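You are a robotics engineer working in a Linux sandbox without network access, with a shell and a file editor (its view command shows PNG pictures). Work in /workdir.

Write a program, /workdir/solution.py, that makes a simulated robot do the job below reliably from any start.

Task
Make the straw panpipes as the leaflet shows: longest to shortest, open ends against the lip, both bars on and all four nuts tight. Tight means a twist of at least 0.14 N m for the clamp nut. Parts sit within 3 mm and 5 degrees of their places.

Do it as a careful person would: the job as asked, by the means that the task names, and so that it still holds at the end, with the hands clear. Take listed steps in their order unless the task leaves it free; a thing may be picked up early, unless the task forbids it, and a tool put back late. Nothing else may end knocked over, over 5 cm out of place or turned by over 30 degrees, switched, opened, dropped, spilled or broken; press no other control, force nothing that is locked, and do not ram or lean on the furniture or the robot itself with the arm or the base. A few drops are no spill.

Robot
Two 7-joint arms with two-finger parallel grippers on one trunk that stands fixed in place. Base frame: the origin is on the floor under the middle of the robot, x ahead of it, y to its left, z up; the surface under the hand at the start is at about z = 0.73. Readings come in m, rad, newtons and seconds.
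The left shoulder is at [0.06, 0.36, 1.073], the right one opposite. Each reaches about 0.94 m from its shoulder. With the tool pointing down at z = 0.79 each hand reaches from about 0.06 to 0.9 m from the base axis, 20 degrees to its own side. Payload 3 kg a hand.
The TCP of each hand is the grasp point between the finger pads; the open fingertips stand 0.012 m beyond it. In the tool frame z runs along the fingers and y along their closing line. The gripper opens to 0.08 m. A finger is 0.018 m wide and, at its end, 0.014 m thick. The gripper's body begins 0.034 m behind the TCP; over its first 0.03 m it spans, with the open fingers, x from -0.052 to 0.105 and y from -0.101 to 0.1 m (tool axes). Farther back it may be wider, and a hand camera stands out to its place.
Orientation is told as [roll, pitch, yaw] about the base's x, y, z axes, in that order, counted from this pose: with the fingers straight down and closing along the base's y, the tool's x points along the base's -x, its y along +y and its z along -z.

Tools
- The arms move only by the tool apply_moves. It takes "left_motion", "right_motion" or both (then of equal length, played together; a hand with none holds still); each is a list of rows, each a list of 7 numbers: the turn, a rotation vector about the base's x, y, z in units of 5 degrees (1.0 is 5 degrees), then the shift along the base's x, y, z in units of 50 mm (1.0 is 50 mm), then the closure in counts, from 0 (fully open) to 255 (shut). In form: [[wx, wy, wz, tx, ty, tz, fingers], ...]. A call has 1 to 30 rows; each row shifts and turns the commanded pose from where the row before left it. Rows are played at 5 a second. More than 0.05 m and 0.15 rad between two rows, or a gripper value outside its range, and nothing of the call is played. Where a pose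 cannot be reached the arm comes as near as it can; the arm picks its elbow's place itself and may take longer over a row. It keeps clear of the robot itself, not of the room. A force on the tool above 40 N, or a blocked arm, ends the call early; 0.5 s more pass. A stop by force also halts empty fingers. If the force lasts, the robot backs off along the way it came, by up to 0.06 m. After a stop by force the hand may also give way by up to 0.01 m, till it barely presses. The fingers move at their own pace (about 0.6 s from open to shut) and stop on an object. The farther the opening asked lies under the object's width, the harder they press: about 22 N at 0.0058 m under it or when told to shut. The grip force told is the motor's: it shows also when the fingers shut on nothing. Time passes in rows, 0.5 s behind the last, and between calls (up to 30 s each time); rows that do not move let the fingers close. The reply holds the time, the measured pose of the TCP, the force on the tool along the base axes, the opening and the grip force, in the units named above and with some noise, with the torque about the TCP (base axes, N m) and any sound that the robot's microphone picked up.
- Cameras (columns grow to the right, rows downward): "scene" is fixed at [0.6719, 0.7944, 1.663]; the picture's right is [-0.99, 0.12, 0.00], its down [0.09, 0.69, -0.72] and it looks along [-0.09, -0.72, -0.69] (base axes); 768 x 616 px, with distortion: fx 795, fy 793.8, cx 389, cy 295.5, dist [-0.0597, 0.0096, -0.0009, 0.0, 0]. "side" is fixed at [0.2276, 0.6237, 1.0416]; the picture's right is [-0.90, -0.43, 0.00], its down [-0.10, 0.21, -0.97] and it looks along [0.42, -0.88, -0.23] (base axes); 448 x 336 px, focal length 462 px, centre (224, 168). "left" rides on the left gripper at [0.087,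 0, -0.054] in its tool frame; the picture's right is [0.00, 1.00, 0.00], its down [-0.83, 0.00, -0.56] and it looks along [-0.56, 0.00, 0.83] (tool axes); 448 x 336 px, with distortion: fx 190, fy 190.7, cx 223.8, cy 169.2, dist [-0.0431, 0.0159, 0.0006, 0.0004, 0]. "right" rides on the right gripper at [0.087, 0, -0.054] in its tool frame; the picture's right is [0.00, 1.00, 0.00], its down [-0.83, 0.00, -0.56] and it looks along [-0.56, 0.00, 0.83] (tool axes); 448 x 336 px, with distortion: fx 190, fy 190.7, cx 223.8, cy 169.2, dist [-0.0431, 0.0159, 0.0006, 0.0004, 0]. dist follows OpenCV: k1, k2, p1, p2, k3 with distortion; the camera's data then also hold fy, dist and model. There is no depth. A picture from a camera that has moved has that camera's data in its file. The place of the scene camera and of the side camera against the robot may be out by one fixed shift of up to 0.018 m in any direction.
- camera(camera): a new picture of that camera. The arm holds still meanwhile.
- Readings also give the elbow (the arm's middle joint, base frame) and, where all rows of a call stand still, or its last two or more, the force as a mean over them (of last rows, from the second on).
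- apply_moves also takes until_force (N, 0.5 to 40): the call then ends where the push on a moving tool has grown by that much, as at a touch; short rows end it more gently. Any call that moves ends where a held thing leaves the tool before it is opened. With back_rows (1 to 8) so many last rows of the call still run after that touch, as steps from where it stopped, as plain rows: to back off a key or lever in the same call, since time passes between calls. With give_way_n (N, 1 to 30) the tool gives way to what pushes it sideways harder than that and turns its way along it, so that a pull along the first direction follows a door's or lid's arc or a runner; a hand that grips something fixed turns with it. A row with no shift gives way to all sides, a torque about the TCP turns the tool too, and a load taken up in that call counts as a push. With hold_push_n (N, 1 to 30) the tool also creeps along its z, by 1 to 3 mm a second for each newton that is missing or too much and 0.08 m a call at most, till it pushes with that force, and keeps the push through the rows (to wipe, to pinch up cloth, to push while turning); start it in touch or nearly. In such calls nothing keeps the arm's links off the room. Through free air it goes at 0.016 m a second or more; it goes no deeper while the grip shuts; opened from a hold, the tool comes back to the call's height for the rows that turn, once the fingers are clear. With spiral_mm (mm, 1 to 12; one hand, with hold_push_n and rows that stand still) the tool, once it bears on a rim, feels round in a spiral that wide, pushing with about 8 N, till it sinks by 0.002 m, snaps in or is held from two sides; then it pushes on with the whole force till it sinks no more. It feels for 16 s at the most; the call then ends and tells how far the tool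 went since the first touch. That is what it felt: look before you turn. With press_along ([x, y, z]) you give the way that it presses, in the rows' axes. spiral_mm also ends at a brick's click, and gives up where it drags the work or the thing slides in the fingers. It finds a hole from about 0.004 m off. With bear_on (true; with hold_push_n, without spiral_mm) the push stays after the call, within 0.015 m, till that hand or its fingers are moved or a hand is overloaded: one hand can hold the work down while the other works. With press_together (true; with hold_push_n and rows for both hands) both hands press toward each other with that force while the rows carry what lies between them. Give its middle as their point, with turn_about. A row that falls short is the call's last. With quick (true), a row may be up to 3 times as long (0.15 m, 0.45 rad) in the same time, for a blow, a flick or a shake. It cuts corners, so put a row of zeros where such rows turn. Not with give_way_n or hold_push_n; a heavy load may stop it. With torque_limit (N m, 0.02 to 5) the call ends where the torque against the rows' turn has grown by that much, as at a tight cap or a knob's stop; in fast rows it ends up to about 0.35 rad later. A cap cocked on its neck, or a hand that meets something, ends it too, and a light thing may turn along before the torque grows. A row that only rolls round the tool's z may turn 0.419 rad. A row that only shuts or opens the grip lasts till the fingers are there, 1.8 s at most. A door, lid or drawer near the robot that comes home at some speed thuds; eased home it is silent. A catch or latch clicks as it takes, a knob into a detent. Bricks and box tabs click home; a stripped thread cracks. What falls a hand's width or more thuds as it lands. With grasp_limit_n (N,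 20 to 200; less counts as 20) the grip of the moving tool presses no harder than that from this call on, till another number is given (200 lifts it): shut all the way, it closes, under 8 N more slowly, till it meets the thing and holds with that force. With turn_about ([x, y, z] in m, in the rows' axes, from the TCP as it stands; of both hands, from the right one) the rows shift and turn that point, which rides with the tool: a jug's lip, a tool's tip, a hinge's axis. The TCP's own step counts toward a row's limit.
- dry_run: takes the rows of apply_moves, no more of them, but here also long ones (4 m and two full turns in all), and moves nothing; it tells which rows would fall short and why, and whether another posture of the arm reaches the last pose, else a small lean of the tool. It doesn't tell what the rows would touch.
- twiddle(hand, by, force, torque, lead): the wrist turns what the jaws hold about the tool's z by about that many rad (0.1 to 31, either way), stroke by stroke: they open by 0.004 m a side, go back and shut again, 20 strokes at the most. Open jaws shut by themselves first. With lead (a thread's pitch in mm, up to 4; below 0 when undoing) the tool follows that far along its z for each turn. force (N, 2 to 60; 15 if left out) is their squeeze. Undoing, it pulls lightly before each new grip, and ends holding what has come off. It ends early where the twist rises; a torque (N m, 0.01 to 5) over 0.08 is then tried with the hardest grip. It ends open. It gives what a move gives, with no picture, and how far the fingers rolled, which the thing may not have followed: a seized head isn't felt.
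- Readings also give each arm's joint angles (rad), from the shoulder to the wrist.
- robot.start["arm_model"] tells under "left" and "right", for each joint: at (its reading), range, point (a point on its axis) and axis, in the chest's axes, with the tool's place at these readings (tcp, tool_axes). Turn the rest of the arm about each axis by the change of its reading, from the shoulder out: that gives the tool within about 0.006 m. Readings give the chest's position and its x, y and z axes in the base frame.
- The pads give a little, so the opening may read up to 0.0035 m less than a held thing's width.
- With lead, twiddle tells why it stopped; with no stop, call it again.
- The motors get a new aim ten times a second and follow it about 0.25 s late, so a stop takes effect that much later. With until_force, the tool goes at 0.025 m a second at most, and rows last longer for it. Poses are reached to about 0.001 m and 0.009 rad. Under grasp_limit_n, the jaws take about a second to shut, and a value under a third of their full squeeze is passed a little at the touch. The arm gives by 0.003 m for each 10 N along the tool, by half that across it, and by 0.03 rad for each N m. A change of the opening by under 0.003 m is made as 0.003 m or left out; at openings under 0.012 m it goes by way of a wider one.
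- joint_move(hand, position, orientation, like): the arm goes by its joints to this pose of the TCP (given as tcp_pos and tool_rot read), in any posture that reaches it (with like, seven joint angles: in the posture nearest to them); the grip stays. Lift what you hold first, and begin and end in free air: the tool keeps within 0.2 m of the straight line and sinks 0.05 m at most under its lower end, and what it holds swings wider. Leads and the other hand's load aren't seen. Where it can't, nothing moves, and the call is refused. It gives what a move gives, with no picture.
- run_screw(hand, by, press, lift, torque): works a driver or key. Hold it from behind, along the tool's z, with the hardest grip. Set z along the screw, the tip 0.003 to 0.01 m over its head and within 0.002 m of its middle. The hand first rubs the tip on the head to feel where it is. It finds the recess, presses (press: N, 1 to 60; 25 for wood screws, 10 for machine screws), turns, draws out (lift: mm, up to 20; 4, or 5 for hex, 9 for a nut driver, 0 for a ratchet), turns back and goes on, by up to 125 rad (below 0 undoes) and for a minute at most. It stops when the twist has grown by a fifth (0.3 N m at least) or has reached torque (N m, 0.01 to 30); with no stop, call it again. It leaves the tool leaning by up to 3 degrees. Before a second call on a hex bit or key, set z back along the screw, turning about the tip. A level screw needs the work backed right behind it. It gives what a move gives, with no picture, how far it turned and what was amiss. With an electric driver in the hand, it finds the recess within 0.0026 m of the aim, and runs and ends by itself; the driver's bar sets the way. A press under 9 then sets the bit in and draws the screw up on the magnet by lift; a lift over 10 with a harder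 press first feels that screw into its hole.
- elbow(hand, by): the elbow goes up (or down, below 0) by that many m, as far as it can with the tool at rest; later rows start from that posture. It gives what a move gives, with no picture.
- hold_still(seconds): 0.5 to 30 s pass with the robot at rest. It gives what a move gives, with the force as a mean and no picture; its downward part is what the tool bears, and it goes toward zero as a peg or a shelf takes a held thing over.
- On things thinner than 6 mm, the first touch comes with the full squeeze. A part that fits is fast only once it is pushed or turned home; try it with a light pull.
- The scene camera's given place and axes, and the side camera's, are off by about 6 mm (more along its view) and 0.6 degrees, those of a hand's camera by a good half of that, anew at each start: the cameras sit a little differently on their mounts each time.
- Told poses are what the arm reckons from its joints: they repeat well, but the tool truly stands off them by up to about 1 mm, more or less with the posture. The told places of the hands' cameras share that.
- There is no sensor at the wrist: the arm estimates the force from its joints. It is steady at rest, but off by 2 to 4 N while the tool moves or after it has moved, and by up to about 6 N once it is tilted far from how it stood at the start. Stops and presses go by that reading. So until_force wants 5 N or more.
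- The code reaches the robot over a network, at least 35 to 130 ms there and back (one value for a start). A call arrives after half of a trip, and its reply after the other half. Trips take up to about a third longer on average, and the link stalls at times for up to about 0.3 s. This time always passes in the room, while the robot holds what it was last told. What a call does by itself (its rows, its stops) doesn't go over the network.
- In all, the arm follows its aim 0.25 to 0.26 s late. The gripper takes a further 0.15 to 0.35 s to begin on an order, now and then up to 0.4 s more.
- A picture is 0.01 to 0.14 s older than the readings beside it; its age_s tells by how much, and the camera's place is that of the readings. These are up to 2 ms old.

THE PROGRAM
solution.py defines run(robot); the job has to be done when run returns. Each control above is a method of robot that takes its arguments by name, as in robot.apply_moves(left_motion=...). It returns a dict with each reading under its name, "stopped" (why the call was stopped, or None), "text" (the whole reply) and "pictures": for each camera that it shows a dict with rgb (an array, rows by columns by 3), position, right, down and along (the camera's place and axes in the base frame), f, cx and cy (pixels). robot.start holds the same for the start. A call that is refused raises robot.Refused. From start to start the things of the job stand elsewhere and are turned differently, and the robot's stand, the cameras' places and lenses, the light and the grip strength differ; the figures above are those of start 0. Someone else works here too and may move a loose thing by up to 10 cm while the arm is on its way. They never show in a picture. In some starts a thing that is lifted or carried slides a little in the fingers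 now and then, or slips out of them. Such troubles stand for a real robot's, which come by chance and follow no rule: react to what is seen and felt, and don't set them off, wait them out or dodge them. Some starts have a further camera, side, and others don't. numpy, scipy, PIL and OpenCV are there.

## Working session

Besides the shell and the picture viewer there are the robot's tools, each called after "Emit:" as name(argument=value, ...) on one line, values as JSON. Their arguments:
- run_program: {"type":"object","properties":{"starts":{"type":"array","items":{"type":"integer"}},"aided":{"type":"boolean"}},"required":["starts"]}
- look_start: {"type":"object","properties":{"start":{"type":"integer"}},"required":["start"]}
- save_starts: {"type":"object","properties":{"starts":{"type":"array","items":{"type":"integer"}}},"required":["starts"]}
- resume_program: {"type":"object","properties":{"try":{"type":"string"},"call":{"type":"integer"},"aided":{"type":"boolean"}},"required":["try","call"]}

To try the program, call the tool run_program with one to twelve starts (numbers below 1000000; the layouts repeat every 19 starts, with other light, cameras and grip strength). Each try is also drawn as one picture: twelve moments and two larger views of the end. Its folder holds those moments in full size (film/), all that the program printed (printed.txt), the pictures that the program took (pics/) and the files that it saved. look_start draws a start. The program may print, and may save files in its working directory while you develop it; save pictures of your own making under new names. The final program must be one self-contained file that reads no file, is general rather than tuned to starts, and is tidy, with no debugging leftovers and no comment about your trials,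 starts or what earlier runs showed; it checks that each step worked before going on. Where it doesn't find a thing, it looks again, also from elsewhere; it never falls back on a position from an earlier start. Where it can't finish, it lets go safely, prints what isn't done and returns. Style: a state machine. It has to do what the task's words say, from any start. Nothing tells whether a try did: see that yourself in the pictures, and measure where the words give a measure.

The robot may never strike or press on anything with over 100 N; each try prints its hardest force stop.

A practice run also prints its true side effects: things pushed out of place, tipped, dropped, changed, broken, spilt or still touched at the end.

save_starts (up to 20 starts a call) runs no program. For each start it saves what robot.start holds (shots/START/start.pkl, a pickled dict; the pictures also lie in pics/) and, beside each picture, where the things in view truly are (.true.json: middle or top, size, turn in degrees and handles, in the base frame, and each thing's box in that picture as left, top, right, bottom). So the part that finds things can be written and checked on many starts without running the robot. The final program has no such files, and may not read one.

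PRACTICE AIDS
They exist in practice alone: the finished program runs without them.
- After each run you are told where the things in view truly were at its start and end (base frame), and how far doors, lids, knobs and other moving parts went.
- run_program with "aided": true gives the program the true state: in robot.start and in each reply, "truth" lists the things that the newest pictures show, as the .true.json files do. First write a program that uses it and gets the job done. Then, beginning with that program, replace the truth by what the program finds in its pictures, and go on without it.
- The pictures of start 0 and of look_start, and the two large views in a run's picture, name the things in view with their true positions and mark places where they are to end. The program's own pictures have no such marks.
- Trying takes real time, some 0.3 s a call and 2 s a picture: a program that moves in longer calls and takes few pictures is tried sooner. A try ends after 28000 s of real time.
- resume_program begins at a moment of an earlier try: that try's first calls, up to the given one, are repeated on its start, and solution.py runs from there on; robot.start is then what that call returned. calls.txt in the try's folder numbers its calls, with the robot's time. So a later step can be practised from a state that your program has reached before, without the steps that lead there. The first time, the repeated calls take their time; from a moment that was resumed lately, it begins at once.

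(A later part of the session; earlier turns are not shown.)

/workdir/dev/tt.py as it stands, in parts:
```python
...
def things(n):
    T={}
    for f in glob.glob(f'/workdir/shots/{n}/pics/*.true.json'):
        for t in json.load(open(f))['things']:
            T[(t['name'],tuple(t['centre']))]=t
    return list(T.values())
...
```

View /tmp/m.png

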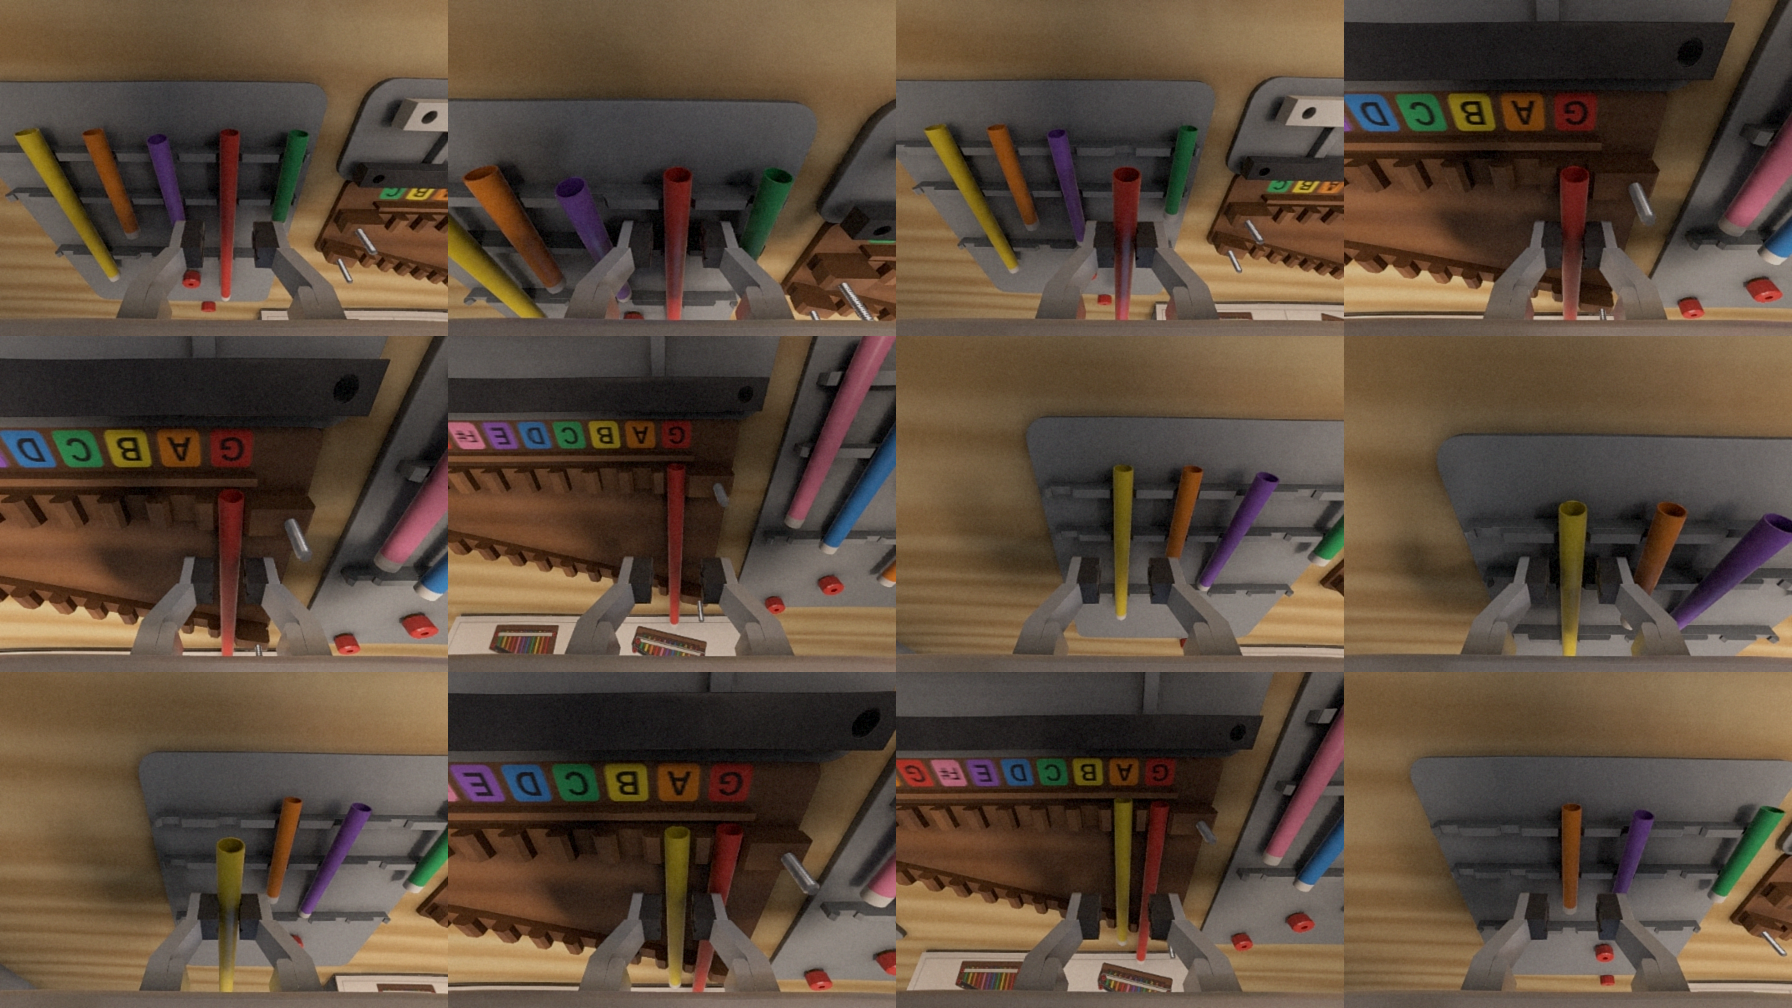

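```bash
cd /workdir; ls; ls dev; cat dev/geo.py; cat dev/ex.py; cat dev/ex2.py; cat dev/tt.py; cat solution.py
```

```text
dev
pics
runs
shots
solution.py
start0
c0.npy
c1.npy
crop.py
ex.py
ex2.py
geo.py
mont.py
pr.sh
tt.py
import numpy as np, cv2, pickle, json
from scipy.spatial.transform import Rotation as Ro
from scipy.optimize import least_squares
from scipy.ndimage import map_coordinates
np.set_printoptions(precision=4,suppress=True,linewidth=170)
R0=np.diag([-1.,1,-1])
class View:
    def __init__(s,pic,corr=None):
        s.rgb=np.asarray(pic['rgb']); s.pic=pic
        R=np.array([pic['right'],pic['down'],pic['along']],float).T
        u,_,vt=np.linalg.svd(R); s.R0=u@vt; s.C0=np.array(pic['position'],float)
        s.f=np.array([pic['f'],pic.get('fy',pic['f'])]); s.c=np.array([pic['cx'],pic['cy']])
        s.k=np.array(pic.get('dist',[0]*5),float); s.set(np.zeros(6) if corr is None else corr)
    def set(s,c): s.C=s.C0+s.R0@c[:3]; s.R=s.R0@Ro.from_rotvec(c[3:6]).as_matrix(); return s
    def proj(s,X):
        P=(np.asarray(X,float)-s.C)@s.R; z=np.maximum(P[...,2],1e-4); x=P[...,0]/z; y=P[...,1]/z
        r2=np.minimum(x*x+y*y,9); k1,k2,p1,p2,k3=s.k; g=1+r2*(k1+r2*(k2+r2*k3))
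        return np.stack([x*g+2*p1*x*y+p2*(r2+2*x*x),y*g+p1*(r2+2*y*y)+2*p2*x*y],-1)*s.f+s.c
    def ray(s,uv):
        K=np.array([[s.f[0],0,s.c[0]],[0,s.f[1],s.c[1]],[0,0,1]])
        n=cv2.undistortPointsIter(np.asarray(uv,float).reshape(-1,1,2),K,s.k,None,None,(3,30,1e-9)).reshape(-1,2)
        d=np.c_[n,np.ones(len(n))]@s.R.T; return d/np.linalg.norm(d,axis=1)[:,None]
    def plane(s,uv,z):
        d=s.ray(uv); return s.C+d*((z-s.C[2])/d[:,2])[:,None]
    def ortho(s,x0,x1,y0,y1,z,res):
        X,Y=np.meshgrid(np.arange(x1,x0,-res),np.arange(y1,y0,-res),indexing='ij')
        uv=s.proj(np.stack([X,Y,X*0+z],-1)).astype(np.float32)
        return cv2.remap(s.rgb,uv[...,0],uv[...,1],cv2.INTER_CUBIC)
def gam(m,g=0.6): return (255*(m/255.)**g).astype(np.uint8)
def save(n,m): cv2.imwrite(n,np.ascontiguousarray(m[...,::-1]) if m.ndim==3 else m)
def sample(v,X):
    uv=v.proj(X).astype(np.float32); sh=uv.shape[:-1]
    m=uv.reshape(sh[0],-1,2)
    return cv2.remap(v.rgb.astype(np.float32),m[...,0],m[...,1],cv2.INTER_CUBIC,borderMode=cv2.BORDER_CONSTANT,borderValue=(np.nan,)*3).reshape(*sh,3)
def crossing(s,prof,s0,reach):
    """place where colour passes from inside (low s) to outside near s0"""
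    for it in range(2):
        a=prof[(s>s0-reach)&(s<s0-0.6*reach)].mean(0); b=prof[(s>s0+0.6*reach)&(s<s0+reach)].mean(0)
        d=a-b; t=(prof-b)@d/(d@d+1e-9)
        w=np.abs(s-s0)<reach
        i=np.where(w[:-1]&(t[:-1]>=0.5)&(t[1:]<0.5))[0]
        if not len(i): return np.nan
        i=i[np.argmin(np.abs(s[i]-s0))]; s0=s[i]+(s[i+1]-s[i])*(t[i]-.5)/(t[i]-t[i+1])
    return s0
def label_centre(v,c,ex,ey):
    c=np.array(c,float); s=np.arange(0.004,0.0145,0.0002); b=np.linspace(-0.006,0.006,13); size=[0,0]
    for it in range(3):
        for j,(e,o) in enumerate(((ex,ey),(ey,ex))):
            r=[]
            for sg in(1,-1):
                p=sample(v,c+sg*s[:,None,None]*e+b[None,:,None]*o).mean(1)
                if np.isnan(p).any(): return None
                r.append(crossing(s,p,0.0095,0.0022))
            if np.isnan(r).any(): return None
            c=c+e*(r[0]-r[1])/2; size[j]=sum(r)
    return c,size
def grid(m,x1,y1,res,t,gain=1.5):
    m=gam(np.clip(m*gain,0,255),0.7).copy()
    for x in np.arange(np.floor(x1*100)/100,x1-m.shape[0]*res,-0.01):
        r=int(round((x1-x)/res)); m[r:r+1,:8]=(0,255,255); cv2.putText(m,'%d'%round(x*1000),(10,r+4),0,0.35,(0,255,255),1)
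    for y in np.arange(np.floor(y1*100)/100,y1-m.shape[1]*res,-0.01):
        r=int(round((y1-y)/res)); m[:8,r:r+1]=(0,255,255); cv2.putText(m,'%d'%round(-y*1000),(r-10,20),0,0.35,(0,255,255),1)
    cv2.putText(m,t,(100,m.shape[0]-8),0,0.5,(255,255,255),1)
    return m
from scipy.ndimage import gaussian_filter1d
def unit(a): return a/np.linalg.norm(a,axis=-1,keepdims=True)
def edge_px(v,uv,n,reach,along=1.5):
    """strongest colour step within reach px of uv along n"""
    s=np.arange(-reach-2,reach+2.01,0.25); t=n[:,::-1]*[1,-1]
    img=v.rgb.astype(np.float32); pr=0
    for b in(-along,0,along):
        m=(uv[:,None]+s[None,:,None]*n[:,None]+b*t[:,None]).astype(np.float32)
        pr=pr+cv2.remap(img,m[...,0],m[...,1],cv2.INTER_CUBIC,borderMode=cv2.BORDER_CONSTANT,borderValue=(np.nan,)*3)/3
    g=gaussian_filter1d(pr,3,axis=1,order=1)*4
    gm=g.mean(-1,keepdims=True); e=np.sqrt(((g-gm)**2).sum(-1)+0.1*3*gm[...,0]**2)
    ok=~np.isnan(e).any(1); e=np.nan_to_num(e)
    i=8+np.argmax(e[:,8:-8],1); r=np.arange(len(uv)); a,b,c=e[r,i-1],e[r,i],e[r,i+1]
    ok&=(b>=a)&(b>=c)&(b>2)
    o=s[i]+0.25*0.5*(a-c)/np.minimum(a-2*b+c,-1e-9)
    return uv+np.where(ok,o,0)[:,None]*n,ok,b
def axis(p): return np.array([np.cos(p[3])*np.cos(p[4]),np.sin(p[3])*np.cos(p[4]),np.sin(p[4])])
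def fit_straw(v,p,L,spans,r=0.006,plug=False):
    p=np.array(p,float)
    for reach in(6,3,2):
        d=axis(p); s=np.concatenate([np.arange(a,b,0.002) for a,b in spans]); X=p[:3]+s[:,None]*d
        w=v.C-p[:3]; w=w-d*(w@d); D=np.linalg.norm(w); w/=D; n=np.cross(d,w); rays=[];sg=[]
        for k in(1,-1):
            S=X+r*(k*n*np.sqrt(1-(r/D)**2)+w*r/D); uv=v.proj(S); t=unit(v.proj(S+d*1e-4)-uv)
            q,ok,_=edge_px(v,uv,t[:,::-1]*[1,-1],reach); rays.append(v.ray(q[ok])); sg+=[k]*ok.sum()
        rays=np.vstack(rays); sg=np.array(sg)
        side=-1 if (v.C-p[:3])@d<0 else 1
        E=p[:3]+side*r*w; uv=v.proj(E[None]); t=unit(v.proj(E[None]+d*1e-4)-uv); q,ok,_=edge_px(v,uv,t,reach,0.7); er=v.ray(q)[0]
        def res(p):
            d=axis(p); m=unit(np.cross(rays,d)); w=v.C-p[:3]; w=unit(w-d*(w@d)); m*=np.sign(m@np.cross(d,w))[:,None]
            E=p[:3]+side*r*w-v.C; k=unit(np.cross(er,np.cross(d,w)))
            return np.r_[m@(v.C-p[:3])-sg*r,3*E@k]*1000
        o=least_squares(res,p,loss='soft_l1',f_scale=0.1,x_scale=[1e-3]*3+[1e-2]*2); p=o.x
    return p,np.median(np.abs(o.fun)),len(rays)
def letter_centre(v,c,ex,ey):
    c=np.array(c,float); s=np.arange(-0.0075,0.00751,0.0003); A,B=np.meshgrid(s,s,indexing='ij')
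    rim=np.maximum(abs(A),abs(B)); band=(rim>0.0064)&(np.hypot(A,B)<0.0092); win=np.clip((0.0075-rim)/0.001,0,1)*np.clip((0.0092-np.hypot(A,B))/0.001,0,1)
    for it in range(4):
        p=sample(v,c+A[...,None]*ex+B[...,None]*ey)
        if np.isnan(p).any(): return None
        col=np.median(p[band],0); g=p@col/(col@col)
        M=np.stack([A*0+1,A*100,B*100],-1); k=np.linalg.lstsq(M[band],g[band],rcond=None)[0]
        d=1-g/(M@k if it else 1); top=np.percentile(d,95); w=np.clip(d-0.2*top,0,None)*win
        if top<0.1: return None
        o=np.array([(w*A).sum(),(w*B).sum()])/w.sum(); c=c+o[0]*ex+o[1]*ey
    return c,top,col
a_=np.radians(34.18)
MOUNT=np.array([[0,1,0],[-np.cos(a_),0,-np.sin(a_)],[-np.sin(a_),0,np.cos(a_)]]).T
def HView(pic,st,h,corr=None):
    v=View(pic); v.Rt=v.R0@MOUNT.T; v.tcp=np.array(st[h+'_tcp_pos']); v.C0=v.tcp+v.Rt@[0.087,0,-0.054]
    return v.set(np.zeros(6) if corr is None else corr)
LET=[0,1,2,3,4,5,6,0,1,2,3]
LOFF=np.array([[-0.12,-0.27,0.03,0.08,0.05,-0.08,0.30],[0.44,0.19,0.56,0.92,0.58,0.99,0.66]]).T[LET]/1000
LAB=np.c_[LOFF[:,0],0.12-0.024*np.arange(11)+LOFF[:,1],np.zeros(11)]
def place(p,X): return np.asarray(X)@Ro.from_euler('z',p[3]).as_matrix().T+p[:3]
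def letters(v,f):
    R=Ro.from_euler('z',f[3]).as_matrix(); o=[]
    for k,c in enumerate(place(f,LAB)):
        q=letter_centre(v,c,R[:,0],R[:,1])
        if q is not None and np.linalg.norm(q[0]-c)<0.0025: o.append((k,v.proj(q[0])))
    return o
import numpy as np, time, pickle
from scipy.spatial.transform import Rotation as Ro
np.set_printoptions(precision=4,suppress=True,linewidth=160)
R0=np.diag([-1.,1,-1])
def rot(r,p,y): return Ro.from_euler('xyz',[r,p,y],degrees=True).as_matrix()@R0
class A:
    def __init__(s,robot):
        s.r=robot; s.last=robot.start; s.n=0; s.pics=[]
        s.cmd={h:s.pose(h) for h in('left','right')}
    def pose(s,h): return np.array(s.last[h+'_tcp_pos']), Ro.from_euler('xyz',s.last[h+'_tool_rot']).as_matrix()@R0
    def err(s,h):
        p,R=s.pose(h); return (p-s.cmd[h][0])*1000, Ro.from_matrix(R@s.cmd[h][1].T).as_rotvec()*1000
    def go(s,h,p,R,g=0,tail=0,step=0.04,**k):
        p0,Ra=s.cmd[h]; d=np.array(p)-p0; w=Ro.from_matrix(R@Ra.T).as_rotvec()
        n=int(max(1,np.ceil(np.linalg.norm(d)/step),np.ceil(np.linalg.norm(w)/0.12)))
        rows=[[*(w/n/np.radians(5)),*(d/n/0.05),g]]*n+[[0]*6+[g]]*tail
        t=time.time(); s.last=s.r.apply_moves(**{h+'_motion':[list(map(float,r)) for r in rows]},**k)
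        s.cmd[h]=(np.array(p,float),R)
        print('go',h,np.round(p,4),'err',*s.err(h),s.last['stopped'],'F',s.last[h+'_contact_force'],s.last[h+'_torque'],'w',s.last[h+'_grip_width'],s.last[h+'_gripper_force'],round(time.time()-t,2),s.last['t'])
    def hold(s,h,t):
        s.last=s.r.hold_still(seconds=t); print('hold',*s.err(h),'F',s.last[h+'_contact_force'],s.last[h+'_torque'],s.last['t'])
    def cam(s,h):
        r=s.r.camera(camera=h); s.pics.append((h,r['pictures'][h],s.last))
    def sync(s,h): s.cmd[h]=s.pose(h)
    def grip(s,h,g,**k): s.go(h,*s.cmd[h],g,**k)
def G(w): return float(np.clip(255*(1-w/0.08),0,255))
exec(open('/workdir/dev/geo.py').read())
exec(open('/workdir/dev/ex.py').read())
C1=np.load('/workdir/dev/c1.npy')
STUD=np.array([[29.6,147.6,39],[29.6,-147.6,39],[173.2,147.6,39],[74.7,-147.6,39]])/1000
def go2(a,h,p,R,g,**k):
    a.go(h,p,R,g,**k)
    if a.last['stopped']: a.sync(h)
def frame(a,f,g=0):
    h='right'; go2(a,h,place(f,[0.05,0,0.13]),rot(0,20,0),g,tail=1); a.cam(h); v=HView(a.pics[-1][1],a.last,h,C1[:6])
    best=None
    for dx in np.arange(-0.004,0.0041,0.002):
      for dy in (-0.002,0,0.002):
        f0=np.array(f)+[dx,dy,0,0]; o=letters(v,f0)
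        if best is None or len(o)>len(best[1]): best=(f0,o)
    f,o=best
    for it in range(2):
        r=least_squares(lambda p:np.concatenate([v.proj(place([p[0],p[1],f[2],p[2]],LAB[k]))-uv for k,uv in o]),f[[0,1,3]],loss='soft_l1',f_scale=0.3,x_scale=1e-3)
        f[[0,1,3]]=r.x; o=letters(v,f)
    print('frame',f*1000,len(o),r.cost); return f
def truth(a,name):
    T=a.r.camera(camera='scene')['truth']; T=[t for t in T if name in t['name']]; print(T); return T
def nut_simple(v,c,z):
    res=0.0002; m=v.ortho(c[0]-0.03,c[0]+0.03,c[1]-0.03,c[1]+0.03,z,res).astype(np.float32)
    red=(m[...,0]>1.9*m[...,1])&(m[...,0]>60)
    n,lab,st,cen=cv2.connectedComponentsWithStats((~red).astype(np.uint8))
    o=[(i,cen[i]) for i in range(1,n) if 200<st[i,4]<1500 and min(st[i,:2])>0]
    i,q=min(o,key=lambda t:np.linalg.norm(t[1]-150))
    return np.array([c[0]+0.03-q[1]*res,c[1]+0.03-q[0]*res,z])
def show(r): print(r['text'])
def begin(robot):
    if 'right_tcp_pos' not in robot.start: robot.start.update(robot.hold_still(seconds=0.5))
    return A(robot)
def roll(a,h,ang,g,dz=0,step=0.3,**k):
    p0,Ra=a.cmd[h]; n=int(np.ceil(abs(ang)/step))
    rows=[[0.,0.,float(ang/n/np.radians(5)),0.,0.,float(dz/n/0.05),float(g)]]*n
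    t=time.time(); a.last=a.r.apply_moves(**{h+'_motion':rows},**k)
    a.cmd[h]=(p0+[0,0,dz],Ro.from_rotvec([0,0,ang]).as_matrix()@Ra)
    print('roll',round(ang,2),a.last[h+'_tcp_pos'],'err',*a.err(h),a.last['stopped'],'F',a.last[h+'_contact_force'],a.last[h+'_torque'],'w',a.last[h+'_grip_width'],a.last[h+'_gripper_force'],round(time.time()-t,2),a.last['t'],[x for x in a.last if 'sound' in x])
    if a.last['stopped']: print(a.last['text']); a.sync(h)
def trim(a,h,gain=0.7):
    p,R=a.pose(h); c,Rc=a.cmd[h]; a.cmd[h]=(c+gain*(p-c),Rc)
def tr(a,h,name):
    T=[t for t in a.r.camera(camera='scene')['truth'] if any(n in t['name'] for n in name.split())]
    print('   TRUTH',[(t['centre'],t['yaw'],t['tilt']) for t in T]); return T
import io,contextlib
def quiet(): return contextlib.redirect_stdout(io.StringIO())
def stat(a,h,tag,names='nut frame'):
    a.last=a.r.hold_still(seconds=0.6); L=a.last
    T=[t for t in a.r.camera(camera='scene')['truth'] if any(n in t['name'] for n in names.split())]
    print(tag,'yaw %.1f z %.4f'%(np.degrees(L[h+'_tool_rot'][2]),L[h+'_tcp_pos'][2]),'F',L[h+'_contact_force'],'Tz',L[h+'_torque'][2],'w',L[h+'_grip_width'],'| frame',T[0]['centre'][:2],T[0]['yaw'],'nut',T[-1]['centre'][2],T[-1]['yaw'],[l for l in L['text'].split('\n') if 'sound' in l or 'hear' in l])
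import json,glob,sys
def things(n):
    T={}
    for f in glob.glob(f'/workdir/shots/{n}/pics/*.true.json'):
        for t in json.load(open(f))['things']:
            T[(t['name'],tuple(t['centre']))]=t
    return list(T.values())
if __name__=='__main__':
  for l in range(19):
    for n in (l,l+19):
        T=things(n); f=[t for t in T if 'frame' in t['name']][0]
        print(n,f['centre'][:2],f['yaw'],[(t['centre'],t['tilt']) for t in T if 'nut' in t['name']])
exec(open('/workdir/dev/ex2.py').read())
def run(robot):
    a=begin(robot); h='right'; s=np.array([0.6272,-0.0718,0.7805]); O=G(0.032)
    # reach table
    for hh,sy in(('right',-0.36),('left',0.36)):
      for tilt in(0,5,10,15):
        o=[]
        for d in np.arange(0.78,0.88,0.005):
            hd=np.radians(22 if hh=='right' else -22); p=np.array([0.06+d*np.cos(hd),sy+d*np.sin(hd),0.781]); R=rot(0,-tilt,np.degrees(hd))
            p0,Ra=a.cmd[hh]; w=Ro.from_matrix(R@Ra.T).as_rotvec()
            r=robot.dry_run(**{hh+'_motion':[[float(x) for x in[*(w/np.radians(5)),*((p-p0)/0.05),0]]]})
            if len(o)==0: first=r['text']
            o.append(d)
            if r['text']!=first: print(hh,tilt,round(d,3),first[:150],'|',r['text'][:300]); break
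    with quiet(): a.grip(h,O); go2(a,h,s,rot(0,0,0),O)
    for tilt in(12,):
      for rep in range(2):
        with quiet(): go2(a,h,s,rot(0,-tilt,65),O); a.grip(h,255)
        a.cam(h); stat(a,h,'gripped')
        for k in range(1,11):
            with quiet(): go2(a,h,s,rot(0,-tilt,65-8*k),255)
            stat(a,h,str(k))
            y=a.r.camera(camera='scene')['truth'][0]['yaw']
            if y<-93: break
        a.cam(h)
        with quiet(): a.grip(h,O)
        stat(a,h,'open')
        if y<-93: break
```

View /workdir/start0/pics/000_scene.png

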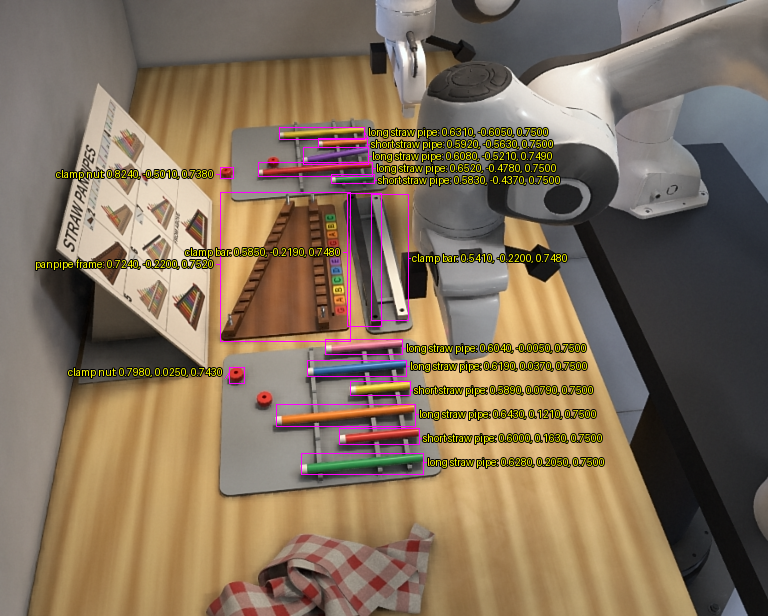

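```bash
cd /workdir; python3 - <<'E'
import sys; sys.path.insert(0,'dev')
from tt import things
import numpy as np
for n in (0,7,10,18):
    T=things(n)
    print(n)
    for t in T: print('  ',t['name'],t['centre'],t.get('size'),t['yaw'],t['tilt'])
for n in range(19):
    T=things(n)+things(n+19)
    print(n,sorted(set((round(t['centre'][0],3),round(t['centre'][1],3),t['centre'][2],round(t['tilt'])) for t in T if 'nut' in t['name'])))
E
ls runs; ls runs/016_start0 runs/007_start0; cat dev/mont.py dev/pr.sh
```

```text
0
   panpipe frame [0.724, -0.22, 0.752] [0.324, 0.203, 0.045] -90.0 0
   long straw pipe [0.652, -0.478, 0.75] [0.012, 0.012, 0.219] -89.0 90
   long straw pipe [0.643, 0.121, 0.75] [0.012, 0.012, 0.195] -90.0 90
   long straw pipe [0.631, -0.605, 0.75] [0.012, 0.012, 0.174] -89.0 90
   long straw pipe [0.628, 0.205, 0.75] [0.012, 0.012, 0.164] -90.0 90
   long straw pipe [0.619, 0.037, 0.75] [0.012, 0.012, 0.146] -90.0 90
   long straw pipe [0.608, -0.521, 0.749] [0.012, 0.012, 0.13] -89.0 97
   long straw pipe [0.604, -0.005, 0.75] [0.012, 0.012, 0.116] -90.0 90
   short straw pipe [0.6, 0.163, 0.75] [0.012, 0.012, 0.109] -90.0 90
   short straw pipe [0.592, -0.563, 0.75] [0.012, 0.012, 0.097] -89.0 90
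   short straw pipe [0.589, 0.079, 0.75] [0.012, 0.012, 0.087] -90.0 90
   short straw pipe [0.583, -0.437, 0.75] [0.012, 0.012, 0.082] -89.0 90
   clamp bar [0.541, -0.22, 0.748] [0.318, 0.016, 0.01] -88.0 0
   clamp bar [0.585, -0.219, 0.748] [0.334, 0.016, 0.01] -88.0 0
   clamp nut [0.798, 0.025, 0.743] [0.022, 0.022, 0.014] -90.0 0
   clamp nut [0.824, -0.501, 0.738] [0.022, 0.022, 0.014] -47.0 12
7
   panpipe frame [0.724, -0.32, 0.752] [0.324, 0.203, 0.045] -90.0 0
   long straw pipe [0.653, -0.583, 0.75] [0.012, 0.012, 0.219] -89.0 90
   long straw pipe [0.643, 0.021, 0.75] [0.012, 0.012, 0.195] -90.0 90
   long straw pipe [0.632, -0.709, 0.75] [0.012, 0.012, 0.174] -89.0 90
   long straw pipe [0.628, 0.105, 0.75] [0.012, 0.012, 0.164] -90.0 90
   long straw pipe [0.619, -0.063, 0.75] [0.012, 0.012, 0.146] -90.0 90
   long straw pipe [0.61, -0.625, 0.749] [0.012, 0.012, 0.13] -89.0 97
   long straw pipe [0.604, -0.105, 0.75] [0.012, 0.012, 0.116] -90.0 90
   short straw pipe [0.6, 0.063, 0.75] [0.012, 0.012, 0.109] -90.0 90
   short straw pipe [0.593, -0.668, 0.75] [0.012, 0.012, 0.097] -89.0 90
   short straw pipe [0.59, -0.021, 0.75] [0.012, 0.012, 0.087] -90.0 90
   short straw pipe [0.584, -0.542, 0.75] [0.012, 0.012, 0.082] -89.0 90
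   clamp bar [0.543, -0.319, 0.748] [0.318, 0.016, 0.01] -90.0 0
   clamp bar [0.587, -0.319, 0.748] [0.334, 0.016, 0.01] -90.0 0
   clamp nut [0.809, -0.064, 0.743] [0.022, 0.022, 0.014] 77.0 0
   clamp nut [0.806, -0.537, 0.743] [0.022, 0.022, 0.014] 40.0 0
10
   panpipe frame [0.773, -0.22, 0.752] [0.324, 0.203, 0.045] -90.0 0
   long straw pipe [0.71, -0.506, 0.75] [0.012, 0.012, 0.219] -90.0 90
   long straw pipe [0.694, 0.121, 0.75] [0.012, 0.012, 0.195] -90.0 90
   long straw pipe [0.686, -0.631, 0.75] [0.012, 0.012, 0.174] -90.0 90
   long straw pipe [0.678, 0.205, 0.75] [0.012, 0.012, 0.164] -90.0 90
   long straw pipe [0.669, 0.037, 0.75] [0.012, 0.012, 0.146] -90.0 90
   long straw pipe [0.666, -0.547, 0.749] [0.012, 0.012, 0.13] -90.0 97
   long straw pipe [0.654, -0.005, 0.75] [0.012, 0.012, 0.116] -90.0 90
   short straw pipe [0.651, 0.163, 0.75] [0.012, 0.012, 0.109] -90.0 90
   short straw pipe [0.648, -0.589, 0.75] [0.012, 0.012, 0.097] -90.0 90
   short straw pipe [0.64, 0.079, 0.75] [0.012, 0.012, 0.087] -90.0 90
   short straw pipe [0.641, -0.463, 0.75] [0.012, 0.012, 0.082] -90.0 90
   clamp bar [0.592, -0.224, 0.748] [0.318, 0.016, 0.01] -91.0 0
   clamp bar [0.636, -0.224, 0.748] [0.334, 0.016, 0.01] -91.0 0
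   clamp nut [0.789, 0.051, 0.743] [0.022, 0.022, 0.014] 61.0 0
   clamp nut [0.852, -0.494, 0.743] [0.022, 0.022, 0.014] -90.0 0
18
   panpipe frame [0.773, -0.12, 0.752] [0.324, 0.203, 0.045] -90.0 0
   long straw pipe [0.706, -0.377, 0.75] [0.012, 0.012, 0.219] -90.0 90
   long straw pipe [0.693, 0.221, 0.75] [0.012, 0.012, 0.195] -90.0 90
   long straw pipe [0.683, -0.503, 0.75] [0.012, 0.012, 0.174] -90.0 90
   long straw pipe [0.678, 0.305, 0.75] [0.012, 0.012, 0.164] -90.0 90
   long straw pipe [0.669, 0.137, 0.75] [0.012, 0.012, 0.146] -90.0 90
   long straw pipe [0.662, -0.419, 0.749] [0.012, 0.012, 0.13] -90.0 97
   long straw pipe [0.654, 0.095, 0.75] [0.012, 0.012, 0.116] -90.0 90
   short straw pipe [0.65, 0.263, 0.75] [0.012, 0.012, 0.109] -90.0 90
   short straw pipe [0.645, -0.461, 0.75] [0.012, 0.012, 0.097] -90.0 90
   short straw pipe [0.639, 0.179, 0.75] [0.012, 0.012, 0.087] -90.0 90
   short straw pipe [0.637, -0.335, 0.75] [0.012, 0.012, 0.082] -90.0 90
   clamp bar [0.586, -0.116, 0.748] [0.318, 0.016, 0.01] -92.0 0
   clamp bar [0.63, -0.118, 0.748] [0.334, 0.016, 0.01] -92.0 0
   clamp nut [0.817, 0.107, 0.743] [0.022, 0.022, 0.014] 41.0 0
   clamp nut [0.834, -0.33, 0.743] [0.022, 0.022, 0.014] -147.0 0
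0 [(0.798, 0.025, 0.743, 0), (0.824, -0.501, 0.738, 12)]
1 [(0.795, 0.045, 0.743, 0), (0.812, -0.451, 0.743, 0)]
2 [(0.711, -0.434, 0.743, 0), (0.743, 0.038, 0.743, 0)]
3 [(0.708, 0.001, 0.743, 0), (0.798, -0.465, 0.743, 0)]
4 [(0.758, 0.044, 0.743, 0), (0.804, -0.49, 0.743, 0)]
5 [(0.74, 0.043, 0.743, 0), (0.799, -0.488, 0.743, 0)]
6 [(0.714, 0.001, 0.743, 0), (0.798, -0.465, 0.743, 0)]
7 [(0.806, -0.537, 0.743, 0), (0.809, -0.064, 0.743, 0)]
8 [(0.727, 0.004, 0.743, 0), (0.737, -0.436, 0.743, 0)]
9 [(0.727, -0.433, 0.743, 0), (0.786, 0.041, 0.743, 0)]
10 [(0.789, 0.051, 0.743, 0), (0.852, -0.494, 0.743, 0)]
11 [(0.72, -0.018, 0.743, 0), (0.739, -0.487, 0.743, 0)]
12 [(0.781, -0.386, 0.743, 0), (0.837, 0.08, 0.74, 90)]
13 [(0.802, -0.549, 0.743, 0), (0.827, -0.077, 0.738, 12)]
14 [(0.791, -0.571, 0.743, 0), (0.807, -0.006, 0.743, 0)]
15 [(0.758, -0.43, 0.743, 0), (0.783, 0.009, 0.743, 0)]
16 [(0.722, 0.088, 0.743, 0), (0.789, -0.402, 0.743, 0)]
17 [(0.764, 0.015, 0.743, 0), (0.811, -0.452, 0.743, 0)]
18 [(0.817, 0.107, 0.743, 0), (0.834, -0.33, 0.743, 0)]
002_start0
003_start0
004_start0
005_start0
006_start0
007_start0
009_start0
010_start0
011_start0
012_start0
013_start0
014_start0
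015_start0
016_start0
017_start0
runs/007_start0:
calls.txt
film
film.png
pics
pics4.pkl
printed.txt
solution.py

runs/016_start0:
calls.txt
film
film.png
pics
pics7.pkl
printed.txt
solution.py
import sys,cv2,glob,numpy as np
d=sys.argv[1]; a=int(sys.argv[2]); b=int(sys.argv[3]); n=int(sys.argv[4]) if len(sys.argv)>4 else 4; f=float(sys.argv[5]) if len(sys.argv)>5 else 1
F=[x for x in sorted(glob.glob(f'/workdir/runs/{d}*/pics/*.png')) if '000_' not in x][a:b]
ims=[]
for x in F:
    m=cv2.resize(cv2.imread(x),(int(448*f),int(336*f)),interpolation=cv2.INTER_CUBIC); m=(255*(m/255.)**0.7).astype(np.uint8)
    cv2.putText(m,x.split('/')[-1][:-4],(5,m.shape[0]-5),0,0.5,(0,255,255),1); ims.append(m)
while len(ims)%n: ims.append(ims[0]*0)
cv2.imwrite('/tmp/m.png',np.vstack([np.hstack(ims[i:i+n]) for i in range(0,len(ims),n)]))
grep -v "^left_\|^chest\|elbow\|joint ang" /workdir/runs/$1*/printed.txt | cut -c1-${2:-220}
```

```bash
cd /workdir; for r in 007 016; do ls runs/${r}_start0/*.py 2>/dev/null; done; cat runs/016_start0/solution.py 2>/dev/null | head -60; python3 - <<'E'
import pickle
s=pickle.load(open('/workdir/shots/0/start.pkl','rb'))
print(s.keys()); print(s['pictures'].keys()); print({k:v for k,v in s['pictures']['right'].items() if k!='rgb'}); print(s['arm_model']['right'])
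E
```

```text
runs/007_start0/solution.py
runs/016_start0/solution.py
exec(open('/workdir/dev/ex2.py').read())
def T(a,L):
    A_=a.r.camera(camera='scene')['truth']; t=[t for t in A_ if abs(t['size'][2]-L)<0.0015 and 'straw' in t['name']][0]; return t,A_[0]
def run(robot):
    a=begin(robot); h='right'; f=np.array([0.59729,-0.21976,0.73597,-0.0024]); V=rot(0,0,0)
    for k,L,depth in((0,0.219,0.001),(1,0.174,0.002),(2,0.097,0.0005)):
        t,_=T(a,L); yaw=t['yaw']+90; d=np.array([np.cos(np.radians(yaw)),np.sin(np.radians(yaw)),0])
        g=np.array(t['centre'])+d*(0.039-L/2); R=rot(0,0,yaw); O=G(0.026)
        with quiet():
            go2(a,h,g+[0,0,0.05],R,O); trim(a,h); a.cam(h); go2(a,h,g+[0,0,0.008],R,O,step=0.02); a.cam(h); a.grip(h,255,grasp_limit_n=20); w=a.last[h+'_grip_width']
            go2(a,h,g+[0,0,0.06],R,255); a.cam(h)
            q=place(f,[0.0153+0.039+0.004,0.12-0.024*k,0])
            go2(a,h,[*q[:2],0.805],V,255); trim(a,h); go2(a,h,[*q[:2],0.7675],V,255,step=0.02); a.cam(h); t0,_=T(a,L)
            a.grip(h,G(0.017)); t1,F=T(a,L); a.cam(h)
            go2(a,h,[*q[:2],0.770],V,255); a.grip(h,255); trim(a,h)
            go2(a,h,[*q[:2],0.766-depth],V,255,step=0.002,tail=1); F1=a.last[h+'_contact_force']; z1=a.last[h+'_tcp_pos']
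            go2(a,h,[q[0]-0.005,q[1],0.766-depth],V,255,step=0.002,tail=1); F2=a.last[h+'_contact_force']; z2=a.last[h+'_tcp_pos']; a.cam(h)
            go2(a,h,[q[0]-0.005,q[1],0.81],V,G(0.026)); t2,F_=T(a,L); a.cam(h)
        print(k,w,[(np.round(np.array(t['centre'])-[L/2,0,0],4),t['yaw'],t['tilt']) for t in(t0,t1,t2)],F['centre'],F_['centre'],F1,F2,z1,z2)
    with quiet(): f=frame(a,f)
    print(f)
    pickle.dump((a.pics,f),open('pics7.pkl','wb'))
dict_keys(['stopped', 'text', 't', 'left_tcp_pos', 'left_tool_rot', 'left_contact_force', 'left_torque', 'left_grip_width', 'left_gripper_force', 'left_joint angles', 'left_elbow', 'right_tcp_pos', 'right_tool_rot', 'right_contact_force', 'right_torque', 'right_grip_width', 'right_gripper_force', 'right_joint angles', 'right_elbow', 'chest position', 'chest axes', 'pictures', 'arm_model'])
dict_keys(['scene', 'right', 'left', 'side'])
{'position': array([ 0.4197, -0.3059,  1.0577]), 'right': array([-7.e-04,  1.e+00,  2.e-04]), 'down': array([8.274e-01, 5.000e-04, 5.615e-01]), 'along': array([ 5.615e-01,  6.000e-04, -8.274e-01]), 'f': 190.0, 'cx': 223.8, 'cy': 169.2, 'fy': 190.7, 'dist': array([-0.0431,  0.0159,  0.0006,  0.0004,  0.    ]), 'model': 'radial', 'age_s': 0.114}
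{'at': [0.03805, -0.20508, 0.08046, 2.4843, 0.02164, 0.86219, 0.10297], 'range': [[-2.86234, 2.86234], [-1.72788, 1.72788], [-2.86234, 2.86234], [0.10472, 3.03687], [-2.86234, 2.86234], [-0.57596, 3.12414], [-3.64774, 2.07694]], 'point': [[0.06, -0.36, 0.0], [0.06, -0.36, 0.0], [-0.0043, -0.3624, 0.3094], [0.0759, -0.3528, 0.3261], [0.4191, -0.3156, 0.1387], [0.4191, -0.3156, 0.1387], [0.5066, -0.3065, 0.0317]], 'axis': [[0.0, 0.0, 1.0], [-0.038, 0.9993, 0.0], [-0.2034, -0.0077, 0.9791], [-0.1166, 0.9931, -0.0164], [0.755, 0.0779, -0.6511], [-0.1026, 0.9947, 0.0], [-0.0004, 0.0, -1.0]], 'slides': [False, False, False, False, False, False, False], 'tcp': [0.5065, -0.3065, -0.0683], 'tool_axes': [[-1.0, 0.0002, 0.0004], [0.0002, 1.0, 0.0], [-0.0004, 0.0, -1.0]]}
```

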